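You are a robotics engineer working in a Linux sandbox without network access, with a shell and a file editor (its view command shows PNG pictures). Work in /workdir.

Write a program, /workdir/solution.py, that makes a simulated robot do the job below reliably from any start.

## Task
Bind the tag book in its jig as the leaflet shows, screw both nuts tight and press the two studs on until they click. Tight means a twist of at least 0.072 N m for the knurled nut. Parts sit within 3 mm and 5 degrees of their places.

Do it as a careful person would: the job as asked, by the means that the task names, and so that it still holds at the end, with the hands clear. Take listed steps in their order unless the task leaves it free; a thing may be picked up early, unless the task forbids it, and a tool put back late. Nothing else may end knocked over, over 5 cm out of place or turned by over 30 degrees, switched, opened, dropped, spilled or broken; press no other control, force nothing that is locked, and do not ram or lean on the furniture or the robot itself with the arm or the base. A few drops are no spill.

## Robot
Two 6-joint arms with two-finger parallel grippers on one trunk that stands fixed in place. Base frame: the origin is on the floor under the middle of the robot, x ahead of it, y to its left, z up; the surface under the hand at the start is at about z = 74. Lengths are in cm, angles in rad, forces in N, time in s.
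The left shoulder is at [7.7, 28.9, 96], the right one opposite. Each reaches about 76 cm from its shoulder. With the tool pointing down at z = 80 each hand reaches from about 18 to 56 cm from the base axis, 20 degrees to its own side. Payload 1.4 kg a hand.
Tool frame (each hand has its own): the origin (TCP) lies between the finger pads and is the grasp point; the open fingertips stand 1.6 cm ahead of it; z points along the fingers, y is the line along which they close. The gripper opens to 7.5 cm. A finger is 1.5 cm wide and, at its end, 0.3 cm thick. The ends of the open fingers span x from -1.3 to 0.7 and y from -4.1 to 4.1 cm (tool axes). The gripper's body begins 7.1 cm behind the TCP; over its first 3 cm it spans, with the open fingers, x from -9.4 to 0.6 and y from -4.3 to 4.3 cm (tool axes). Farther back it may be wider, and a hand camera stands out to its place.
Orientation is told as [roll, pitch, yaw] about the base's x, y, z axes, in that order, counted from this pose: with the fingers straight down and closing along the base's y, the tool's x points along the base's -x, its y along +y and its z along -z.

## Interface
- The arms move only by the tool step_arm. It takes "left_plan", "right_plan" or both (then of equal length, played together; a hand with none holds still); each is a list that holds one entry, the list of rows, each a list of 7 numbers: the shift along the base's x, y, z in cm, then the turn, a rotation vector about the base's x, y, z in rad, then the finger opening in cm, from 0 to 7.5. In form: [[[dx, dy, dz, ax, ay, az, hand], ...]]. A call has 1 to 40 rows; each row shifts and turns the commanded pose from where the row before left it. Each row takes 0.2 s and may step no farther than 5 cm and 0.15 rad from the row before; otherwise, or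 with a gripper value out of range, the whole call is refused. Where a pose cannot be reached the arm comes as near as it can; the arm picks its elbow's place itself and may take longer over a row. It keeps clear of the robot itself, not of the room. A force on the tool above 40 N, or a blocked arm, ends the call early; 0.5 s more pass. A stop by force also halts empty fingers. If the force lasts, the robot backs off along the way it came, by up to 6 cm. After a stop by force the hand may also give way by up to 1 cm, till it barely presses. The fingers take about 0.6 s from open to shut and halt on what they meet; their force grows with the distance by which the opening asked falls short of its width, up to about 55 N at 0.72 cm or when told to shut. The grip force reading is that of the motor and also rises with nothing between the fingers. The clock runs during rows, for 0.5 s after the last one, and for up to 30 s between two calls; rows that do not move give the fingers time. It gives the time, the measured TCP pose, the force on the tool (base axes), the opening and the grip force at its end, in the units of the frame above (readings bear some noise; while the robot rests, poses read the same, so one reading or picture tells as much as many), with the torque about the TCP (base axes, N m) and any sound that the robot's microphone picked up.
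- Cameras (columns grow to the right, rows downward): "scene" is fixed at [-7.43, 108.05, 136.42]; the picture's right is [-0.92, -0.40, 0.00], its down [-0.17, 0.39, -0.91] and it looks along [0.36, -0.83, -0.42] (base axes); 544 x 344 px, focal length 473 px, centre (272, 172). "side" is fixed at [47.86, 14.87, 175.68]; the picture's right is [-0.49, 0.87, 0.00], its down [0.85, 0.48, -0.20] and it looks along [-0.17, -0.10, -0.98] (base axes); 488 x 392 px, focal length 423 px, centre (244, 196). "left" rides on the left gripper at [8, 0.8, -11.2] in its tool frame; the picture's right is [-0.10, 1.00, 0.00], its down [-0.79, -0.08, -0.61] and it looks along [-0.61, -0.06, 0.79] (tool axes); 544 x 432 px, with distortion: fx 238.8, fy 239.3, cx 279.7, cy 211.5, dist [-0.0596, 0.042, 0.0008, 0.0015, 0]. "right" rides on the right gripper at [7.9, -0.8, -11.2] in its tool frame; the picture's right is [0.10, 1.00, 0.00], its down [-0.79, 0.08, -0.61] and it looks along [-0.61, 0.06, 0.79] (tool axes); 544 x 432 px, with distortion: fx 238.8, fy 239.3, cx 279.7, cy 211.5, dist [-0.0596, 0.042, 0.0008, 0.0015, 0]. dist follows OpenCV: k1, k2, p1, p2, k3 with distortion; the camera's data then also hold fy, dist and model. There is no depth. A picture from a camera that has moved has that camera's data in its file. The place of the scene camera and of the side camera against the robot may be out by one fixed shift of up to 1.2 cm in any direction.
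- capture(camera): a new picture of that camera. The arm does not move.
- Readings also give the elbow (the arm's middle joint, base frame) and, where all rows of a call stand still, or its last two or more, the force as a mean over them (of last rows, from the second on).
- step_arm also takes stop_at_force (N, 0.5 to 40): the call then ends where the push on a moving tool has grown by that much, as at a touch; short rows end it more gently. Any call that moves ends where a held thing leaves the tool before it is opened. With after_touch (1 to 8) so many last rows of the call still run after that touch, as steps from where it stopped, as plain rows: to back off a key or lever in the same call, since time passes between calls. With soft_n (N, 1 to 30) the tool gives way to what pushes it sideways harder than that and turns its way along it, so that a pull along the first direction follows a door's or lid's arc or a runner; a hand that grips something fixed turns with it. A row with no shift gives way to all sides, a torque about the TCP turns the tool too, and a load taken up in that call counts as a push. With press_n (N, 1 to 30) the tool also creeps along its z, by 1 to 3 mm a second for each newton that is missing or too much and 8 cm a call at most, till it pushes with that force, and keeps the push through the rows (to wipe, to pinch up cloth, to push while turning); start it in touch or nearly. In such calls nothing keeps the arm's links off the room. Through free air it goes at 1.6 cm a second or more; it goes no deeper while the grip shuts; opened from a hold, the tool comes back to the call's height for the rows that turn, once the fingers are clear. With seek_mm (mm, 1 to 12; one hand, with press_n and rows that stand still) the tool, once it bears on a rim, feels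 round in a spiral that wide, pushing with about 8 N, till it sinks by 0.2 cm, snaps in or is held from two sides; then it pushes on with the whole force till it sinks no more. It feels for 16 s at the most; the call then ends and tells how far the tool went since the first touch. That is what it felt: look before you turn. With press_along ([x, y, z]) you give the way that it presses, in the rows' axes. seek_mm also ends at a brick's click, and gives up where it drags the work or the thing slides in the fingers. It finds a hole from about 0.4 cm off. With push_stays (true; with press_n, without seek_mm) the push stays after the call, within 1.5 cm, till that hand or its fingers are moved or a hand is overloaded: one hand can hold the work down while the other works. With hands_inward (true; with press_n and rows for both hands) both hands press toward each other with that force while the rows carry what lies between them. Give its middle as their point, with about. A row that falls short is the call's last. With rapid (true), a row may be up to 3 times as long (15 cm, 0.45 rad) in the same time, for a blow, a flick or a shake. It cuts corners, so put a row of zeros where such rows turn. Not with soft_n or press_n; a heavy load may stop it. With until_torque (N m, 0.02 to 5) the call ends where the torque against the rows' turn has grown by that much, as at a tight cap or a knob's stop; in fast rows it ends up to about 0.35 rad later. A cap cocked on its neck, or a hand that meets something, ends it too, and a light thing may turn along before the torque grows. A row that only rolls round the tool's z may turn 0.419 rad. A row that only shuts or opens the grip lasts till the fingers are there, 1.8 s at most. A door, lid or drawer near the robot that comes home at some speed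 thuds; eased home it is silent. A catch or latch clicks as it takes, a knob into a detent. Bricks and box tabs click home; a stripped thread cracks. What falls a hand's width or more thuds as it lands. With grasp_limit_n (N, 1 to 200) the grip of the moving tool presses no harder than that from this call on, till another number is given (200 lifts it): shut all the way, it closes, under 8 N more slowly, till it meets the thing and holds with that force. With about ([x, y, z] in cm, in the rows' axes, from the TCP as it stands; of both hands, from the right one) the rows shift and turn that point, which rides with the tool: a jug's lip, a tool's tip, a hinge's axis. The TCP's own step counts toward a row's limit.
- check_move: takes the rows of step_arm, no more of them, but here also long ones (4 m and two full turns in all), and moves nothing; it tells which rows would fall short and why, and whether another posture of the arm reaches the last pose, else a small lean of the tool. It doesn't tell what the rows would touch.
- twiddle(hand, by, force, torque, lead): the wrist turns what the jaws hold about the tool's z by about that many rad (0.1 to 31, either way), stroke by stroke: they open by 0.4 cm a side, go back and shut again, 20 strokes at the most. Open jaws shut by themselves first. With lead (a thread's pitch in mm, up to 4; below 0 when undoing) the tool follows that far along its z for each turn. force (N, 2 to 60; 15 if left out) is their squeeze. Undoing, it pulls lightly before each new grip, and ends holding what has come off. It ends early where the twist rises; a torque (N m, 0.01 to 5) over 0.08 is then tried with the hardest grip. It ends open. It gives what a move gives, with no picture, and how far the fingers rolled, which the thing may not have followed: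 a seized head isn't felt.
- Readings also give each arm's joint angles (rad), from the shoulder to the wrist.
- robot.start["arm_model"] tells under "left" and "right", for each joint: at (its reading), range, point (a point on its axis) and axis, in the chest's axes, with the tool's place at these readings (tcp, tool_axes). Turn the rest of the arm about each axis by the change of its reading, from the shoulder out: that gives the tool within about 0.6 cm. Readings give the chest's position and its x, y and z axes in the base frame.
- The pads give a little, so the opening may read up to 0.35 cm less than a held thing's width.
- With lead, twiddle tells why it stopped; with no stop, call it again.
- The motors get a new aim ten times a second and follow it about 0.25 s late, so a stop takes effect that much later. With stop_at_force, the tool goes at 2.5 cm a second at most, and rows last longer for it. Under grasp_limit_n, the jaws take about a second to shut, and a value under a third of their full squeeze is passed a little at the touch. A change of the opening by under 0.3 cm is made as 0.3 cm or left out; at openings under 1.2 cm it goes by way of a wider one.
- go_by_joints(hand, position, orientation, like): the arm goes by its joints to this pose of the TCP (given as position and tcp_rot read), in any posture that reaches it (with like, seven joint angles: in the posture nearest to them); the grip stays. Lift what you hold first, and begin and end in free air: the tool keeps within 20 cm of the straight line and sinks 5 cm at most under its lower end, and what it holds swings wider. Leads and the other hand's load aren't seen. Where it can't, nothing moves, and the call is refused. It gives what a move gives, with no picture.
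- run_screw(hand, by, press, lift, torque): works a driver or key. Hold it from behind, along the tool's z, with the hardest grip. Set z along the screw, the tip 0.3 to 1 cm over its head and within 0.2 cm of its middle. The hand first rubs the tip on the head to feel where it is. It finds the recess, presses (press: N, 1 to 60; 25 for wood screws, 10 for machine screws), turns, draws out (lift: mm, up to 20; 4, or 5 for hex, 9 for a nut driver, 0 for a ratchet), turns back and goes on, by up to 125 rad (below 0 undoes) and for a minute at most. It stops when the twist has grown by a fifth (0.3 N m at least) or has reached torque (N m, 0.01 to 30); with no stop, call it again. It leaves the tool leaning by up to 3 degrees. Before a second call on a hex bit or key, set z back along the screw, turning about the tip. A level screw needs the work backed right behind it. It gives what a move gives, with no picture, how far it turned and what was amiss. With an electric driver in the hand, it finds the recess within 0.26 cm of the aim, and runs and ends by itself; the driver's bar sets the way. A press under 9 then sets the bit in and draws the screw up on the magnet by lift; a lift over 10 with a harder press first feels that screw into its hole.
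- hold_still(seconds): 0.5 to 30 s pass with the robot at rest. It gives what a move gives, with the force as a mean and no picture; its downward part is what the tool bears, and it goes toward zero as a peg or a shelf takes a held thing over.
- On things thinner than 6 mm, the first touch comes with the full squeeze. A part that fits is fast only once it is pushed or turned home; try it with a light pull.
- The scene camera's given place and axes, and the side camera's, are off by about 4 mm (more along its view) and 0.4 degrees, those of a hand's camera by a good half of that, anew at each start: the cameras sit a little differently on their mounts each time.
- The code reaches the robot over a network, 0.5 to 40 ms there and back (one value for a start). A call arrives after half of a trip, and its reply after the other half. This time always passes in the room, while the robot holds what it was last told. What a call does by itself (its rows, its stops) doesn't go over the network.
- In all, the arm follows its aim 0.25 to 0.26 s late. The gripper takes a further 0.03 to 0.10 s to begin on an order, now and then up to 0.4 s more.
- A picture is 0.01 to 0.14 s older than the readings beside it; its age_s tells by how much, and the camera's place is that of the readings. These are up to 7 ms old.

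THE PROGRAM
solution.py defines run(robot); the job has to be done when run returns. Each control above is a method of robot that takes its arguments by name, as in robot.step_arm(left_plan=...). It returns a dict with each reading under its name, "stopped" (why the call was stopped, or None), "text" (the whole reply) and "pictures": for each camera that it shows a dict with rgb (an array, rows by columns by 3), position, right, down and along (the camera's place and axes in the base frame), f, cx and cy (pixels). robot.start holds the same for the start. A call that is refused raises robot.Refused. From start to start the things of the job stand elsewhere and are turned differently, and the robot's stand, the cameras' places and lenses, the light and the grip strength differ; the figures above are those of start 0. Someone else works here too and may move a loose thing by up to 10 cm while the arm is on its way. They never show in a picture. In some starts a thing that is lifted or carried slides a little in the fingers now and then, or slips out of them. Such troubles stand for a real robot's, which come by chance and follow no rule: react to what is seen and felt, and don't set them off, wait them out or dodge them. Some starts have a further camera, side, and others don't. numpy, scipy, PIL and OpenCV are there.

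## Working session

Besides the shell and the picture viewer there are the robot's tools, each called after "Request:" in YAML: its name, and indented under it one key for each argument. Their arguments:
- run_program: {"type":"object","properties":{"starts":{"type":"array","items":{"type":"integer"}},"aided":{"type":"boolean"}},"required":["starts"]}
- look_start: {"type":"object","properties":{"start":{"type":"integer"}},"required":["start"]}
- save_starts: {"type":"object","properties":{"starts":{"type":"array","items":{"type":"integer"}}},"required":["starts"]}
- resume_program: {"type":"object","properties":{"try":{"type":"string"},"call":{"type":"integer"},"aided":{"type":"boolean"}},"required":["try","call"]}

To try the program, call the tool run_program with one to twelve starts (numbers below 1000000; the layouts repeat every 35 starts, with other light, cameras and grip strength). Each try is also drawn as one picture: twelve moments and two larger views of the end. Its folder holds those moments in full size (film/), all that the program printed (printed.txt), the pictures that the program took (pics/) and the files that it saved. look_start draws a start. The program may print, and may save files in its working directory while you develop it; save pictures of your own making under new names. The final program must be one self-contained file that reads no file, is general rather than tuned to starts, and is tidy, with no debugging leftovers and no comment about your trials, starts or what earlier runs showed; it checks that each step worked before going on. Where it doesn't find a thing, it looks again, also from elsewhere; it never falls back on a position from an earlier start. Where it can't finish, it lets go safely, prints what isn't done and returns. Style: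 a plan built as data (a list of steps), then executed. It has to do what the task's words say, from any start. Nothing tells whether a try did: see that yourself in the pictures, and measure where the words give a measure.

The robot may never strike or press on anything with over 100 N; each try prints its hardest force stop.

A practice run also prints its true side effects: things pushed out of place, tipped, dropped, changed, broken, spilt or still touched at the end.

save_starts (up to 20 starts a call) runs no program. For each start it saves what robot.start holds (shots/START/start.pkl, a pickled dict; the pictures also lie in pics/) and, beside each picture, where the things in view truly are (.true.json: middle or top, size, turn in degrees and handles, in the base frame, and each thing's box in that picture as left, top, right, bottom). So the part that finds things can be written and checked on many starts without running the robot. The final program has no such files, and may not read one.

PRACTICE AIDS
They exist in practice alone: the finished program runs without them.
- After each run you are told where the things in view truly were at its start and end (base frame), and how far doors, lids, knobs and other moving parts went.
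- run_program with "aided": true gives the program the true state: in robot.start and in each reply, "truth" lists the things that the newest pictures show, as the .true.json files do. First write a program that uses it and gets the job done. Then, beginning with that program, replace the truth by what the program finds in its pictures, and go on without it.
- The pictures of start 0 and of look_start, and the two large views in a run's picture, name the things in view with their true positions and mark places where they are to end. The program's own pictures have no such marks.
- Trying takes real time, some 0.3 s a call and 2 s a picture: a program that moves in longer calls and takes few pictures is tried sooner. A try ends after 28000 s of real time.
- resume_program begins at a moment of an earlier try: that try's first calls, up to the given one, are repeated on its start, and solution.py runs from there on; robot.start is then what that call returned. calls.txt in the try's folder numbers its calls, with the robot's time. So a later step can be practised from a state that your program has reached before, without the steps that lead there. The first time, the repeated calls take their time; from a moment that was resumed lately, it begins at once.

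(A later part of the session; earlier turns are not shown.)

```bash
cd /workdir; ls; wc -l src/*.py; ls runs | tail -5; cd tools; python ev.py 033:79 0 300 sits,peck,trouble,probe,press,confirm,step | cut -c1-200 | head -90
```

```text
__pycache__
build.sh
exp
old
pics
runs
shots
solution.py
src
start0
tools
v
    8 src/00_head.py
   72 src/10_geometry.py
  172 src/20_shapes.py
   64 src/25_kinds.py
  225 src/30_picture.py
  241 src/40_arm.py
   38 src/45_grasps.py
  269 src/50_hand.py
  456 src/60_job.py
 1545 total
029_start79
030_start0
031_start0
032_start0
033_start79
== 0 screw the far nut tight
  34 PECK nut False calls 10 rubs 3 [ -0.7  -0.3  -2.8 -10.    7.2  -0. ]
  35 SITS [0.1 0.1 0.8] False
  41 PECK nut True calls 4 rubs 0 [-0.6 -0.3 -3.  -6.   2.5  1. ]
  42 SITS [ 0.5 -0.5  0.6] False
  48 PECK nut True calls 4 rubs 0 [-0.8  0.7 -3.8 -4.  12.6 -0.9]
  49 SITS [-1.8  0.2 -1.3] False
  60 PECK nut True calls 9 rubs 0 [-1.1 -0.1 -3.  -3.3 -4.6 -5. ]
  61 SITS [ 1.  -0.2  0.8] False
  67 PECK nut True calls 4 rubs 0 [-0.3 -0.6 -3.6 -6.5 -1.1 -0.5]
  68 SITS [ 1.  -0.8  0.6] False
  82 PECK nut True calls 10 rubs 1 [-1.1 -0.3 -3.1 -1.   1.4 -4.5]
  83 SITS [-3.8 -0.5  0.6] False
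  97 PECK nut False calls 10 rubs 3 [-0.1 -0.2 -1.3  3.8  6.1  0. ]
  98 SITS [3.5 0.4 0.6] False
  107 PECK nut True calls 5 rubs 0 [-1.1 -0.1 -3.1  4.2  2.9  1.2]
  108 SITS [0.6 0.6 0.4] False
  115 PECK nut True calls 5 rubs 0 [-1.   0.3 -3.4 -5.7  3.5 -0.9]
  116 SITS [ 0.5 -1.4  0.3] False
  117 TROUBLE the nut does not go on
  130 CONFIRM nut [-491.7 -279.3 -754.1   -0.6    1.8    0.5] [0.97, 0.0]
  160 PECK nut False calls 7 rubs 3 [ -0.3  -0.1  -0.  -11.6  10.6  -2.1]
  161 SITS [0.1 0.2 0.9] False
  168 PECK nut True calls 5 rubs 0 [ -1.    0.2  -3.  -12.9  11.7  -0.4]
  169 SITS [ 0.3 -0.4  0.6] False
  181 PECK nut True calls 10 rubs 1 [ -0.5  -0.7  -3.2 -17.8  17.4  -2.7]
  182 SITS [-1.8 -1.1  0.8] False
  188 PECK nut True calls 4 rubs 0 [ -1.1  -0.2  -3.4 -10.3   1.8  -0.9]
  189 SITS [ 2.2 -0.5  0.6] False
  196 PECK nut True calls 5 rubs 0 [-0.8  0.5 -3.5 -5.3  7.3  0.1]
  197 SITS [0.2 0.2 0.6] False
  206 PECK nut False calls 7 rubs 3 [-0.7  0.1 -2.9 -8.  23.4 -1.6]
  207 SITS [-2.8 -0.3  0.6] False
  219 PECK nut False calls 8 rubs 3 [ 0.3  0.3 -1.7  6.9  8.2  2.7]
  220 SITS [4.2 0.4 0.4] False
  232 PECK nut False calls 8 rubs 3 [-0.1 -0.2 -2.9 -0.5  0.8 -0. ]
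  233 SITS [1.  1.6 0.8] False
  240 PECK nut True calls 5 rubs 1 [ -0.7  -0.4  -3.1 -24.1   6.   -2.8]
  241 SITS [ 1.2 -2.9  0.5] False
  242 TROUBLE the nut does not go on
  255 CONFIRM nut [-496.6 -281.1 -751.5   -0.9    3.1   -0.2] [0.97, 0.0]
  295 PECK nut False calls 15 rubs 3 [  0.8  -0.4  -0.2 -18.6  11.9  -0.5]
  296 SITS [1.6 0.5 1.2] False
```

```bash
cd /workdir; cat src/60_job.py
```

```text
# ---------------------------------------------------------------- the job

CLOSED = BACK + 4 * BAR + 3 * SHEET     # the height of the front cover's underside
CERTAIN = 0.62                          # the share of the book's outline that a picture must back
SEATED = 0.45                           # a part that looks higher than this is held up
TURN = 2 * np.pi
RELAY = np.array([-12, -6.5, TABLE - PLATE])    # where one hand lays a part down for the other, in the jig's frame
VIEWPOINTS = [(-12, 26, -10), (-2, 26, -10), (-12, 0, -10), (-12, 0, 20), (-12, 20, 20), (-12, 34, 5), (-2, 0, -10),
              (-2, 16, -10)]            # ahead of the jig, toward the hand's own side, and the tool's tilt
IDLE_TWIST = 0.11                       # N m; the wrist needs less than this while the nut runs freely


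def table_spots(kind):
    """Poses for a part on the free table before the jig."""
    return [upright(RELAY, turn) @ frame(-kind.middle)
            for turn in np.radians([0] if kind.round else [0, -12, 12, -25, 25])]


def search_offsets(kind):
    """Where to try a fit, counted from where the pictures put it; they are least sure along the line of sight."""
    if kind.round:
        offsets = [(-0.17, 0), (0.17, 0), (0, 0), (-0.33, 0), (0.33, 0), (0, 0.17), (0, -0.17)]
    else:
        offsets = [(0, 0)] + [(radius * np.sin(angle), radius * np.cos(angle)) for radius, count in ((0.11, 4), (0.2, 6))
                              for angle in TURN * np.arange(count) / count]
    return [frame([x, y, 0]) for x, y in [(0, 0)] * 2 + offsets]


class OutOfReach(Interrupted):
    """No posture of the arms serves."""


class Sighting:
    """A part that was seen lying at a pose, counted from where the jig first stood."""

    def __init__(self, kind, pose, backed):
        self.kind, self.pose, self.backed = kind, pose, backed

    def covers(self, other):
        middle = carry(inverse(self.pose) @ other.pose, other.kind.middle)[:2]
        return cv2.pointPolygonTest(self.kind.outline.astype(np.float32), middle.tolist(), True) > -0.6

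    def overlaps(self, other):
        return self.covers(other) or other.covers(self)


class Job:
    """One hand works at the book. The other passes it the parts that it cannot reach, by way of the table."""

    def __init__(self, robot):
        self.worker, self.helper = Hand(robot, "left"), Hand(robot, "right")
        self.loose = []                 # sightings of the parts that lie about
        self.bound = []                 # (kind, pose in the jig's frame) of the parts in the book
        self.hunts, self.troubled = 0, False

    def other(self, hand):
        return self.helper if hand is self.worker else self.worker

    def use(self, hand):
        self.other(hand).park()
        return hand

    def book(self, hand):
        """The shapes of the book so far, with their poses."""
        return [(kind.shape, hand.jig @ pose) for kind, pose in self.bound]

    def fixtures(self, hand):
        return [(JIG, hand.jig)] + self.book(hand)

    def easiest(self, planner, *arguments):
        """What a planner gives with the least strain on the arms' reach that will do."""
        for strain in (0, 0.16, 0.25, 0.33):
            self.worker.strain = self.helper.strain = strain
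            plan = planner(*arguments)
            if plan:
                return plan
        raise OutOfReach("no posture of the arms reaches there")

    def get_ready(self):
        for hand in (self.helper, self.worker):
            if hand.home is None:
                self.use(hand).find_jig()
                for viewpoint in VIEWPOINTS[:2]:
                    self.survey(hand, *viewpoint, PARTS)

    # ---- finding parts

    def survey(self, hand, ahead, aside, tilt, kinds):
        """Note the loose parts seen from a viewpoint."""
        x, y = carry(hand.home, BINDING_JIG.middle)[:2]
        self.use(hand).stand_at([x + ahead, y + aside * hand.outward, 96], 0, tilt)
        picture, area = hand.look(), (x - 30, x + 16, hand.pose[1, 3] - 28, hand.pose[1, 3] + 28)
        for kind in kinds:
            for fit in picture.search(kind, area, TRAY + 0.4 * (kind.height == SHEET), self.fixtures(hand)):
                self.remember(hand, kind, fit.pose, fit.backed)

    def remember(self, hand, kind, pose, backed=2.0):
        """Note a part, unless the book or a part that was seen better explains the sight."""
        x, y, _ = carry(inverse(hand.jig) @ pose, kind.middle)
        new = Sighting(kind, inverse(hand.home) @ pose, backed)
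        rivals = [seen for seen in self.loose if seen.overlaps(new)]
        if not (abs(x) < 4 and -13 < y < 2.5) and all(backed > rival.backed for rival in rivals):
            self.loose = [seen for seen in self.loose if seen not in rivals] + [new]

    def sightings(self, kind):
        return [seen for seen in self.loose if seen.kind is kind]

    def hunt(self, kind, first):
        """Look round, with this hand first and each time from other places, till one more part of a kind is noted."""
        known, shift, self.hunts = len(self.sightings(kind)), (0, 3, -3)[self.hunts % 3], self.hunts + 1
        for hand in (first, self.other(first)):
            for ahead, aside, tilt in VIEWPOINTS:
                self.survey(hand, ahead + shift, aside + shift, tilt, [kind])
                if len(self.sightings(kind)) > known:
                    return

    def whereabouts(self, kind):
        """Take a sighting from the notes: the best one, but first one that is in the way of passing parts over."""
        for _ in range(2):
            if not self.sightings(kind):
                self.hunt(kind, self.worker)
        if not self.sightings(kind):
            raise Interrupted(f"no {kind.name} is to be seen")
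        best = max(self.sightings(kind),
                   key=lambda seen: seen.backed + (np.linalg.norm(carry(seen.pose, kind.middle) - RELAY) < 12))
        self.loose.remove(best)
        return best.pose

    # ---- fetching parts

    def plan_fetch(self, kind, place, usable):
        """The hand, the part's pose and the grasp to take it with, and where to lay it down if it must be;
        None if it is out of reach."""
        near, grasps = (carry(place, kind.middle) - BINDING_JIG.middle)[1] * self.worker.outward > -10, usable()
        for grasp in grasps if near else ():
            pose = self.worker.workable(kind, self.worker.home @ place, grasp)
            if pose is not None:
                return self.worker, pose, grasp, None
        spots = [spot for spot in table_spots(kind)
                 if any(self.worker.workable(kind, self.worker.home @ spot, grasp) is not None for grasp in grasps)]
        for hand in (self.worker, self.helper) if near else (self.helper, self.worker):
            for grasp in carrying_grasps(kind):
                pose = hand.workable(kind, hand.home @ place, grasp)
                for spot in spots if pose is not None else ():
                    laid = hand.workable(kind, hand.home @ spot, grasp)
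                    if laid is not None:
                        return hand, pose, grasp, laid
        return None

    def fetch(self, kind, usable):
        """Get a part of this kind into the worker's fingers, in one of the grasps that usable lists."""
        for _ in range(8):
            try:
                hand, pose, grasp, spot = self.easiest(self.plan_fetch, kind, self.whereabouts(kind), usable)
            except OutOfReach:
                continue
            found = self.use(hand).approach(kind, pose, grasp, self.fixtures(hand))
            if found is None:
                self.hunt(kind, hand)
                continue
            if np.linalg.norm(difference(found, pose) * [1, 1, 1, 8, 8, 8]) > 2.5:
                self.remember(hand, kind, found)
                continue
            hand.pick(kind, found, grasp, self.fixtures(hand))
            if spot is None:
                return
            hand.put(spot)
            self.remember(hand, kind, spot)
        raise Interrupted(f"the {kind.name} could not be picked up")

    # ---- work at the book

    def line_up(self, base, pose, others):
        """Look at the part in the fingers and at a shape under it. Gives that shape's pose."""
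        hand = self.worker
        picture = hand.look()
        hand.check_load(picture)
        fit = picture.refit(base, pose, others + [(hand.load.shape, hand.pose @ hand.held)])
        if fit.backed < CERTAIN:
            raise Interrupted("the book is not where it was")
        return fit.pose

    def hover(self, base, pose, others, place):
        """Bring the held part just over a place on a shape. Gives the shape's pose, and the tool's for that place."""
        hand = self.worker
        for last in (False, False, False, True):
            pose = self.line_up(base, pose, others)
            goal = pose @ place @ inverse(hand.held)
            if last or np.linalg.norm(difference(shifted(goal, 0.5 * Z), hand.pose) * [1, 1, 0.7, 6, 6, 4]) < 0.48:
                return pose, goal
            hand.slide(shifted(goal, 0.5 * Z))

    def set_on(self, base, pose, others, place):
        """Fit the held part over what stands up from a shape; place is its pose there as it first touches.
        Gives the shape's pose as last seen."""
        hand = self.worker
        goal = pose @ place @ inverse(hand.held)
        hand.travel(shifted(goal, (TRAVEL - goal[2, 3]) * Z))
        for count, offset in enumerate(search_offsets(hand.load)):
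            pose, goal = self.hover(base, pose, others, place @ offset)
            entered = hand.peck(goal, 0.3 if hand.load.round else 0.25, 3, 3 * count)
            if hand.load.round:
                x, y, z = (inverse(self.line_up(base, pose, others) @ place) @ hand.pose @ hand.held)[:3, 3]
                entered = -0.55 < z < -0.17 and np.hypot(x, y) < 0.45
                note("sits", at=np.array([x, y, z]), entered=entered)
            if entered:
                return pose
            hand.hoist(goal[2, 3] + 0.6)
        raise Interrupted(f"the {hand.load.name} does not go on")

    def inspect(self, kind, seat, grasp, highest):
        """Look for a part at its seat in the book, or held up above it. Gives how far above, or None."""
        hand = self.use(self.worker)
        view = hand.jig @ seat @ grasp
        view = shifted(view, (TRAVEL - view[2, 3]) * Z)
        if kind.round:
            hand.stand_at(carry(hand.jig @ seat, [-3, 0, 7]), np.degrees(yaw_of(hand.jig @ seat)), -15)
        elif np.linalg.norm(difference(view, hand.pose)[:3]) > 1.5 or hand.grip < kind.width:
            hand.travel(view, grip=OPEN)
        picture = hand.look()
        jig = picture.refit(JIG, hand.jig, self.book(hand) + [(kind.shape, hand.jig @ seat)])
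        if jig.backed < CERTAIN:
            hand.find_jig()
            raise Interrupted("the jig is not where it was")
        hand.jig, best = jig.pose, Fit(seat)
        spread = [0.1, 0.1, 0.4, 0.002, 0.002, 0.002] if kind.round else [0.1, 0.1, 0.4, 0.06, 0.03, 0.03]
        for height in np.arange(seat[2, 3], highest + 0.1, 0.3):
            raised = hand.jig @ shifted(seat, (height - seat[2, 3]) * Z)
            fit = picture.fit(kind.shape, raised, spread, 2, [(JIG, hand.jig)], tries=2)
            if fit.backed > best.backed + 0.03 and picture.resembles(kind, fit.pose):
                best = fit
        astray = (inverse(hand.jig @ seat) @ best.pose)[:3, 3]
        note("confirm", name=kind.name, astray=twist_of(inverse(hand.jig @ seat) @ best.pose), backed=(jig.backed, best.backed))
        return astray[2] if best.backed > min(0.55, kind.sure) and np.hypot(*astray[:2]) < 0.35 else None

    def confirm(self, kind, seat, grasp):
        """Count a part to the book if it is seen at its seat."""
        height = self.inspect(kind, seat, grasp, seat[2, 3] + 0.6)
        if height is None or height > SEATED:
            raise Interrupted(f"the {kind.name} does not sit where it should")
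        self.bound.append((kind, seat))

    def regrasp(self, kind, pose, grasp):
        """Take hold of a part that is on its post or pin already."""
        hand = self.worker
        hand.travel(shifted(pose @ grasp, 2 * Z), grip=min(OPEN, kind.width + 1.4))
        hand.engaged = True
        hand.take_hold(kind, pose, grasp, ())

    # ---- pages and bars

    def threading_grasps(self, kind, seat):
        hand = self.worker
        return [grasp for grasp in fitting_grasps(kind)
                if hand.can_work(hand.jig @ seat @ grasp, hand.jig @ frame((POST_TOP + 0.6) * Z) @ grasp)]

    def thread(self, kind):
        """Thread a page or bar onto the posts and lay it on the stack."""
        hand, seat = self.worker, frame((BACK + sum(other.height for other, _ in self.bound)) * Z)
        usable = partial(self.threading_grasps, kind, seat)
        grasp = self.easiest(usable)[0]
        height = self.inspect(kind, seat, grasp, POST_TOP) if self.troubled else None
        if height is None:
            self.fetch(kind, usable)
        elif height > SEATED:
            self.regrasp(kind, hand.jig @ shifted(seat, height * Z), grasp)
        if hand.load:
            grasp = inverse(hand.held)
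            self.lower(seat)
        self.confirm(kind, seat, grasp)

    def lower(self, seat):
        """Work the held page or bar over the posts' ends and their shoulders, down to its seat."""
        hand, shoulder = self.worker, frame((POST_TOP - THREAD) * Z)
        for _ in range(3):
            if not hand.engaged:
                hand.jig = self.set_on(JIG, hand.jig, self.book(hand), frame(POST_TOP * Z))
            goal = hand.jig @ shoulder @ inverse(hand.held)
            hand.engaged = hand.pose[2, 3] < goal[2, 3] - 0.3 or hand.peck(goal, 0.25, 12)
            if hand.engaged:
                break
            hand.hoist(goal[2, 3] + THREAD + 0.6)
        else:
            raise Interrupted(f"the {hand.load.name} sticks on the posts")
        goal = shifted(hand.jig @ seat @ inverse(hand.held), 0.3 * Z)
        if goal[2, 3] < hand.pose[2, 3]:
            hand.slide(goal, speed=0.6, free=False)
        hand.let_go()

    # ---- nuts

    def trimmings(self):
        """The shapes on the front cover, with their poses."""
        return [(kind.shape, self.worker.jig @ pose) for kind, pose in self.bound if kind.round]

    def sweep(self, position, grasp):
        """The least and greatest yaw of a nut at this position between which a grasp can turn it, if wide enough."""
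        hand = self.worker
        middle, ends = yaw_of(hand.facing(position)), []
        for way in (-1, 1):
            turns = middle + way * np.radians(np.arange(0, 91, 10))
            ends += list(takewhile(lambda turn: hand.can_work(upright(position + Z / 2, turn) @ grasp), turns))[-1:]
        return ends if ends and np.ptp(ends) > 0.8 else None

    def screwing_grasps(self, position):
        sweeps = [(self.sweep(position, grasp), grasp) for grasp in fitting_grasps(KNURLED_NUT)]
        spans = [(min(np.ptp(ends), 2.0), grasp) for ends, grasp in sweeps if ends]
        return [grasp for _, grasp in sorted(spans, key=lambda span: -span[0])]

    def screw(self, x):
        """Set a nut on the post at x and screw it down tight."""
        hand, seat = self.worker, frame([x, 0, CLOSED + SHEET])
        position = (hand.jig @ seat)[:3, 3]
        grasps = self.easiest(self.screwing_grasps, position)
        seat = inverse(hand.jig) @ hand.facing(position)
        height = self.inspect(KNURLED_NUT, seat, grasps[0], POST_TOP) if self.troubled else None
        if height is None:
            self.fetch(KNURLED_NUT, lambda: grasps)
            least, greatest = self.easiest(self.sweep, position, hand.grasp)
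            cover = hand.jig @ frame(CLOSED * Z)
            place = upright([x, 0, POST_TOP - CLOSED], (least + 3 * greatest) / 4 - yaw_of(cover))
            cover = self.set_on(COVER, cover, self.trimmings(), place)
            hand.engaged = True
            self.tighten(carry(cover, [x, 0, SHEET]), 5.3 * TURN)
        else:
            self.regrasp(KNURLED_NUT, hand.jig @ shifted(seat, height * Z), grasps[0])
            self.tighten(hand.source[:3, 3] - height * Z, 0)
        hand.let_go()
        self.confirm(KNURLED_NUT, seat, hand.grasp)

    def tighten(self, centre, slack):
        """Turn the nut down: in whole strokes for its slack, then bit by bit till the wrist feels it tight."""
        hand, felt = self.worker, 0.0
        least, greatest = self.easiest(self.sweep, centre, hand.grasp)
        nut = hand.pose @ hand.held
        yaw = yaw_of(nut)
        tool = upright([*centre[:2], nut[2, 3]], yaw) @ inverse(hand.held)
        steadying = 7 * unit(carry(hand.jig, [0, -1.5, 0]) - centre - Z)         # holds the book down in its jig
        while felt < 0.15:
            if slack < -8 * TURN:
                raise Interrupted("the nut does not get tight")
            if yaw < least + 0.15:
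                hand.release()
                tool, yaw = hand.turn(upright(centre + 0.1 * Z, yaw) @ hand.grasp, centre, greatest - yaw), greatest
                hand.settle(tool, 0.22, 0.2, 3)
                hand.shut()
            step = min(yaw - least, max(slack, 0.2))
            force = -3 * Z if slack > 0 else steadying
            tool, yaw, slack = hand.turn(tool, centre, -step, force=force), yaw - step, slack - step
            felt = max(0.0, felt + hand.twist - IDLE_TWIST) * (slack < 0)
            note("probe", twist=hand.twist, felt=felt, slack=slack, yaw=yaw, miss=difference(hand.pose, tool), lag=hand.aim - hand.joints, truth=peek(hand) if yaw < least + 0.15 and slack < 7 or felt >= 0.15 else None)
        hand.turn(tool, centre, 0.06, force=steadying)

    # ---- studs

    def pressing_grasps(self, kind, seat):
        hand = self.worker
        poses = [hand.facing((hand.jig @ seat)[:3, 3] + height * Z) for height in (0, 2.5)]
        return [grasp for grasp in fitting_grasps(kind) if hand.can_work(*(pose @ grasp for pose in poses))]

    def press(self, kind, y):
        """Set a stud on the pin at y and press it till it clicks."""
        seat = frame([0, y, CLOSED + SHEET])
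        self.worker, self.helper = sorted((self.worker, self.helper),
                                          key=lambda hand: np.linalg.norm((hand.home @ seat)[:3, 3] - hand.points[0]))
        hand = self.worker
        grasps = self.easiest(self.pressing_grasps, kind, seat)
        seat = inverse(hand.jig) @ hand.facing((hand.jig @ seat)[:3, 3])
        height = self.inspect(kind, seat, grasps[0], CLOSED + PIN_TOP) if self.troubled else None
        if height is None:
            self.fetch(kind, lambda: grasps)
            cover, hand.clicks = hand.jig @ frame(CLOSED * Z), 0
            cover = self.set_on(COVER, cover, self.trimmings(), upright([0, y, PIN_TOP], yaw_of(seat)))
            hand.engaged = True
            self.push_home(cover @ upright([0, y, SHEET], yaw_of(seat)) @ inverse(hand.held))
        elif not hand.clicks:
            self.regrasp(kind, hand.jig @ shifted(seat, height * Z), grasps[0])
            self.push_home(shifted(hand.pose, -height * Z))
        self.confirm(kind, seat, hand.grasp)

    def push_home(self, goal):
        """Push harder and harder till the stud clicks; a slant toward the fingers' own line spares the wrist."""
        hand = self.worker
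        for push in (6, 11, 15, 18, 21, 24):
            if not hand.clicks:
                hand.bear(goal, push * (0.45 * goal[:3, 2] * [1, 1, 0] - Z))
                note("press", push=push, heard=hand.reply.get("heard"), miss=difference(hand.pose, goal))
        if not hand.clicks:
            raise Interrupted(f"the {hand.load.name} does not click")
        hand.let_go()

    # ---- trouble

    def recover(self):
        """Empty both hands safely: a part that is on its post stays there, any other goes back where it lay."""
        for hand in (self.worker, self.helper):
            kind = None if hand.engaged else hand.load
            hand.relax()
            hand.send([], still=2)
            if kind and hand.holds():
                if np.linalg.norm(difference(hand.source @ hand.grasp, hand.pose)[:3]) > 1:
                    hand.put(hand.source)
                self.remember(hand, kind, hand.source)
            elif kind:
                self.loose = [seen for seen in self.loose if seen.kind is not kind]
            hand.let_go()

    def withdraw(self):
        self.recover()
        self.helper.park()
        self.worker.park()

    def attempt(self, text, action, arguments):
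        """Do a step, clearing up and trying again after trouble. Tells whether it was done."""
        self.troubled = False
        for _ in range(5):
            try:
                if self.troubled:
                    self.recover()
                action(self, *arguments)
                return True
            except (Interrupted, self.worker.robot.Refused) as trouble:
                print(f"While trying to {text}: {trouble}")
                note("trouble", text=str(trouble))
                self.troubled = True
        return False


PLAN = [
    ("find the jig and the parts", Job.get_ready),
    ("thread the first spacer bar", Job.thread, SPACER_BAR),
    ("thread the pink page", Job.thread, PINK_PAGE),
    ("thread the second spacer bar", Job.thread, SPACER_BAR),
    ("thread the cream page", Job.thread, CREAM_PAGE),
    ("thread the third spacer bar", Job.thread, SPACER_BAR),
    ("thread the gold page", Job.thread, GOLD_PAGE),
    ("thread the fourth spacer bar", Job.thread, SPACER_BAR),
    ("thread the front cover", Job.thread, FRONT_COVER),
    ("screw the far nut tight", Job.screw, POST_X),
    ("screw the near nut tight", Job.screw, -POST_X),
    ("press on the rose stud", Job.press, ROSE_STUD, MIDDLE_PIN),
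    ("press on the jewel stud", Job.press, JEWEL_STUD, TIP_PIN),
    ("take the hands clear", Job.withdraw),
]


def run(robot):
    job = Job(robot)
    for index, (text, action, *arguments) in enumerate(PLAN):
        if not job.attempt(text, action, arguments):
            print("Not done:", "; ".join(step[0] for step in PLAN[index:]))
            job.attempt("let go", Job.withdraw, ())
            return
    print("The book is bound.")
```

```bash
cd /workdir; cat src/50_hand.py
```

```text
# ---------------------------------------------------------------- hands

TRAVEL = PLATE + 10                     # the tool's least height on its way from place to place
LOOSELY = [2, 2, 2, 0.08, 0.08, 0.08]   # how far the jig may be from where a first look puts it
LEVEL = [0.002] * 3                     # how far a round part may be turned from upright
PLACE_ERROR = 0.5                       # of the tool's place as it is read
JOINT_ERRORS = [0.012, 0.025, 0.03, 0.04, 0.04, 0.05]


class Hand(Arm):
    """An arm with its camera, whose true place on the hand comes from where it sees the fingers."""

    def __init__(self, robot, side):
        super().__init__(robot, side)
        data = robot.start["pictures"][side]
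        axes = Rotation.from_matrix(np.transpose([data["right"], data["down"], data["along"]])).as_matrix()
        drawn = inverse(frame(data["position"], axes)) @ self.pose
        self.mount = inverse(Picture(data).fit(Fingers(self.opening), drawn, [0.25] * 3 + [0.004] * 3, 12).pose)
        self.outward = 1 if side == "left" else -1
        self.home = self.jig = None                         # the jig's pose as first and as last seen by this hand
        self.table_tint = None
        self.strain = 0.0                                   # how far plans may eat into the joints' spare room
        self.load = self.held = None                        # the kind in the fingers and its pose in the tool's frame
        self.grasp = self.source = None                     # the grasp that was meant, and where the part lay
        self.engaged = False                                # whether that part is on its post or pin

    def look(self):
        picture = Picture(self.robot.capture(camera=self.side)["pictures"][self.side], self.pose @ self.mount)
        picture.blank_gripper(self.mount, self.opening)
        picture.table_tint = self.table_tint
        return picture

    # ---- getting about

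    def rise(self, height=TRAVEL):
        if self.pose[2, 3] < height - 1:
            self.slide(shifted(self.pose, (height - self.pose[2, 3]) * Z), speed=2.5)

    def travel(self, pose, **options):
        """Go up, across and down to a pose."""
        if np.linalg.norm(difference(pose, self.pose) * [1, 1, 0.2, 5, 5, 5]) < 1 and not options:
            return self.slide(pose)
        self.rise()
        self.swing(shifted(pose, max(0, TRAVEL - pose[2, 3]) * Z), **options)
        if pose[2, 3] < TRAVEL:
            self.slide(pose)

    def stand_at(self, position, yaw, tilt):
        """Go to a viewpoint, or to the nearest one in reach."""
        pose = frame(position, attitude(np.radians(yaw), np.radians(tilt)))
        ring = self.points[0] + 35 * unit((pose[:3, 3] - self.points[0]) * [1, 1, 0])
        choices = [shifted(pose, share * (ring - pose[:3, 3]) * [1, 1, 0]) for share in np.arange(0, 0.8, 0.05)]
        self.travel(max(choices, key=lambda choice: min(self.room(choice), 0)), grip=OPEN)

    def park(self):
        position = [28, 42, 95] if self.side == "left" else [30, -32, 95]
        if np.linalg.norm(self.pose[:3, 3] - position) > 4:
            self.travel(frame(position, DOWN))
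            self.relax()

    def can_work(self, *poses):
        """Whether the tool reaches these poses from above, with camera and body clear of trays, book and leaflet."""
        x, y, z = np.vstack([carry(inverse(self.jig) @ pose, HULL) for pose in poses]).T
        over_book = (np.abs(x) < 4.5) & (y > -13) & (y < 2.5)
        clear = (z > np.where(over_book, POST_TOP + 1, 0.7)) & (x < 12 + 0.3 * z)
        return clear.all() and self.room(*poses) > -self.strain

    def facing(self, position):
        """The upright pose at a position that is turned the way the arm reaches there."""
        return upright(position, np.arctan2(*(position - self.points[0])[1::-1]))

    def workable(self, kind, pose, grasp):
        """The pose, or one in which the part looks the same, that the grasp can be used at; else None."""
        if kind.round:
            twins = [self.facing(pose[:3, 3]) @ upright((0, 0, 0), turn) for turn in np.radians([0, -25, 25, -50, 50])]
        else:
            twins = [pose @ upright((0, 0, 0), turn) for turn in ((0, np.pi) if kind is SPACER_BAR else (0,))]
        return next((twin for twin in twins if self.can_work(twin @ grasp, shifted(twin @ grasp, 1.5 * Z))), None)

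    # ---- finding the jig

    def spot_jig(self):
        """Look for the jig from one place after the other. Yields each fit with its picture."""
        for x, y in ((40, 2), (48, 8), (34, -6), (44, 14), (42, -4)):
            self.stand_at([x, y * self.outward, 101], 0, -12)
            picture = self.look()
            if self.home is None:
                self.table_tint = picture.table_tint = picture.common_tint((28, 64, -48, 48))
            for fit in picture.search(BINDING_JIG, (25, 75, -35, 35), PLATE)[:1]:
                flipped = self.home is not None and fit.pose[:3, 0] @ self.home[:3, 0] < 0
                pose = fit.pose @ upright(2 * BINDING_JIG.middle, np.pi) if flipped else fit.pose
                yield picture.fit(JIG, pose, LOOSELY, 5, tries=24), picture

    def find_jig(self):
        """Find the jig; the first time, also the errors of the joint readings from how it looks from three sides."""
        for fit, picture in self.spot_jig():
            self.jig = upright(fit.pose[:3, 3], yaw_of(fit.pose))
            if self.home is not None:
                return
            if self.calibrate([(self.links, inverse(picture.camera) @ fit.pose, fit.information)]):
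                self.home = self.jig
                return
            self.offsets, self.shift = np.zeros(6), np.zeros(3)
        raise Interrupted(f"the {self.side} camera does not find the jig")

    def calibrate(self, views):
        misfit = self.adjust(views)
        for yaw, tilt, offset in ((0, -20, [-1, 2, 13]), (-45, -25, [-2, 3, 12]), (-85, -30, [-2, 5, 12])):
            self.stand_at(carry(self.jig, BINDING_JIG.middle) + offset * np.array([1, self.outward, 1]),
                          yaw * self.outward, tilt)
            picture = self.look()
            fit = picture.fit(JIG, self.jig, LOOSELY, 24, tries=24)
            if fit.backed > SURE:
                views.append((self.links, inverse(picture.camera) @ fit.pose, fit.information))
                misfit = self.adjust(views)
        return len(views) > 2 and misfit < 2.2

    def adjust(self, views):
        """Find the joints' offsets and the level jig's pose that best explain the views. Gives the misfit."""
        floor = np.diag([0.05, 0.05, 0.05, 0.003, 0.003, 0.003]) ** 2
        whiten = [np.linalg.cholesky(np.linalg.inv(np.linalg.inv(information + np.eye(6)) + floor)).T
                  for _, _, information in views]

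        def misfit(values):
            offsets, self.shift, jig = values[:6], values[6:9], upright([*values[9:11], PLATE], values[11])
            errors = [offsets / JOINT_ERRORS, self.shift / 1.5]
            for weights, (links, pose, _) in zip(whiten, views):
                tool = self.forward(links + offsets)
                errors.append(weights @ twist_of(inverse(tool @ self.mount @ pose) @ jig))
                errors.append((difference(tool, self.forward(links))[:3] + self.shift) / PLACE_ERROR)
            return np.concatenate(errors)

        best = least_squares(misfit, np.r_[self.offsets, self.shift, self.jig[:2, 3], yaw_of(self.jig)],
                             loss="soft_l1", f_scale=2)
        self.offsets, self.shift, self.jig = best.x[:6], best.x[6:9], upright([*best.x[9:11], PLATE], best.x[11])
        return np.sqrt(np.mean(best.fun ** 2))

    # ---- taking and leaving parts

    def approach(self, kind, pose, grasp, others):
        """Hover over a part and look at it closely. Gives its pose, or that of one like it near by, or None."""
        self.travel(shifted(pose @ grasp, 3 * Z), grip=min(OPEN, kind.width + 1.9))
        picture = self.look()
        fit = picture.fit_loose(kind, pose, 16, others)
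        if fit.backed < max(kind.sure, SURE):
            x, y = carry(pose, kind.middle)[:2]
            fit = max([fit] + picture.search(kind, (x - 16, x + 16, y - 16, y + 16), pose[2, 3], others),
                      key=lambda fit: fit.backed)
        if fit.backed < 0.9 * kind.sure:
            return None
        if kind.round:
            return upright(fit.pose[:3, 3], yaw_of(pose))
        return fit.pose if lean_of(fit.pose) > 0.08 else upright(fit.pose[:3, 3], yaw_of(fit.pose))

    def straddle(self, goal):
        """Bring the open fingers down to a pose."""
        above = shifted(goal, 0.7 * Z)
        self.slide(above)
        self.settle(above, 0.15, 0.3, 4)
        self.take_aim(goal, 0.07, 4)
        self.hoist(goal[2, 3])

    def gauge(self, kind, pose, others):
        """Set the fingertips on what a small part stands on, so that a picture tells how far off it is."""
        for depth in (0.5, 1.0, 1.5):
            self.hoist(self.pose[2, 3] - fingertip(self.pose) + pose[2, 3] - depth)
            if fingertip(self.pose) > pose[2, 3] - depth + 0.3:
                break
        pose = shifted(pose, (fingertip(self.pose) - pose[2, 3]) * Z)
        return self.look().fit(kind.shape, pose, [0.3, 0.3, 0.035, *LEVEL], 10, others).pose

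    def take_hold(self, kind, pose, grasp, others):
        for slack in (0, 0, 0.1, 0.2):
            self.straddle(pose @ grasp)
            spread = [0.3, 0.3, 0.3, *(LEVEL if kind.round else (0.01, 0.01, 0.03))]
            if kind.round and not self.engaged:
                pose, spread = self.gauge(kind, pose, others), [0.02, 0.1, 0.1, *LEVEL]
                self.relax()
                self.settle(pose @ grasp, 0.1, 0.07, 5)
            fit = self.look().fit(kind.shape, pose, spread, 8, others)
            pose, miss = fit.pose, difference(self.pose, fit.pose @ grasp)
            if fit.backed < POSSIBLE:
                break
            if np.linalg.norm(miss[:2]) < 0.28 + slack and -0.25 - slack < miss[2] < (0.2 if kind.round else 0.48):
                self.load, self.grasp, self.source, self.held = kind, grasp, pose, inverse(self.pose) @ pose
                self.held[1, 3] = 0
                return self.shut()
        raise Interrupted(f"the {kind.name} is not between the fingers")

    def shut(self):
        self.send([], grip=0, still=3)
        self.check_grip()

    def pick(self, kind, pose, grasp, others):
        self.take_hold(kind, pose, grasp, others)
        self.rise()
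        self.check_load(self.look())

    def holds(self):
        return self.grip == 0 and self.opening > 0.2

    def check_grip(self):
        if abs(self.opening - self.load.width + 0.1) > 0.4:
            raise Interrupted(f"the {self.load.name} is not held as it should be")

    def check_load(self, picture):
        """See where the part sits in the fingers now."""
        self.check_grip()
        kind, expected = self.load, self.pose @ self.held
        if kind.round:
            near, far = [0.01, 0.1, 0.15, *LEVEL], [0.3, 0.3, 0.5, 0.1, 0.2, 0.002]
        else:
            near, far = [0.15, 0.2, 0.2, 0.05, 0.02, 0.02], [0.2, 0.7, 0.7, 0.25, 0.03, 0.03]
        fit = picture.fit(kind.shape, expected, near, 4)
        if fit.backed < (0.55 if kind.round else SURE):
            again = picture.fit(kind.shape, expected, far, 16, tries=24)
            fit = again if again.backed > 1.2 * fit.backed else fit
        if fit.backed < POSSIBLE:
            raise Interrupted(f"the {kind.name} has shifted in the fingers")
        self.held = inverse(self.pose) @ fit.pose

    def release(self):
        self.relax()
        self.send([], grip=min(OPEN, self.opening + 1.6), still=2)

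    def let_go(self):
        """Open the fingers where they are, if they hold anything, and draw them up."""
        if self.holds():
            self.release()
        self.load, self.engaged = None, False
        self.rise()

    def put(self, pose):
        """Lay the part down at a pose."""
        goal = pose @ inverse(self.held)
        goal = shifted(goal, max(0, pose[2, 3] - fingertip(goal)) * Z)
        self.travel(shifted(goal, Z))
        self.slide(shifted(goal, -0.2 * Z), speed=0.4, free=False)
        self.let_go()

    # ---- fitting a part over a post or pin

    def peck(self, goal, depth, rubs, first=0):
        """Lower the tool through a pose; if it is held up there, push and rub. Tells whether it got this much deeper."""
        deeper = shifted(goal, -depth * Z)
        self.take_aim(goal)
        self.hoist(deeper[2, 3] - 0.25)
        self.rubbing = min(self.rubbing, 1.0)
        if self.load.round and self.pose[2, 3] > deeper[2, 3]:
            self.bear(deeper, -3 * Z)
        for count in range(rubs):
            if self.pose[2, 3] < deeper[2, 3]:
                break
            self.rub(deeper, np.pi / 4 + 1.18 * (first + count), 3 if self.load.round else 1.5 + 0.1 * count)
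        miss = difference(self.pose, deeper)
        return miss[2] < 0 and np.linalg.norm(miss[:2]) < 0.5

    def turn(self, pose, centre, angle, **options):
        """Turn the tool from a pose about the upright line through a centre. Gives the new pose."""
        steps = np.r_[0.5, np.ones(int(abs(angle) / 0.13)), 0.5]
        poses = [frame(centre) @ upright((0, 0, 0), share * angle) @ frame(-centre) @ pose
                 for share in np.cumsum(steps) / steps.sum()]
        path = [self.angles]
        for passed in poses:
            path.append(self.reach(passed, path[-1]))
        self.follow(path[1:], free=False, **options)
        return poses[-1]
```

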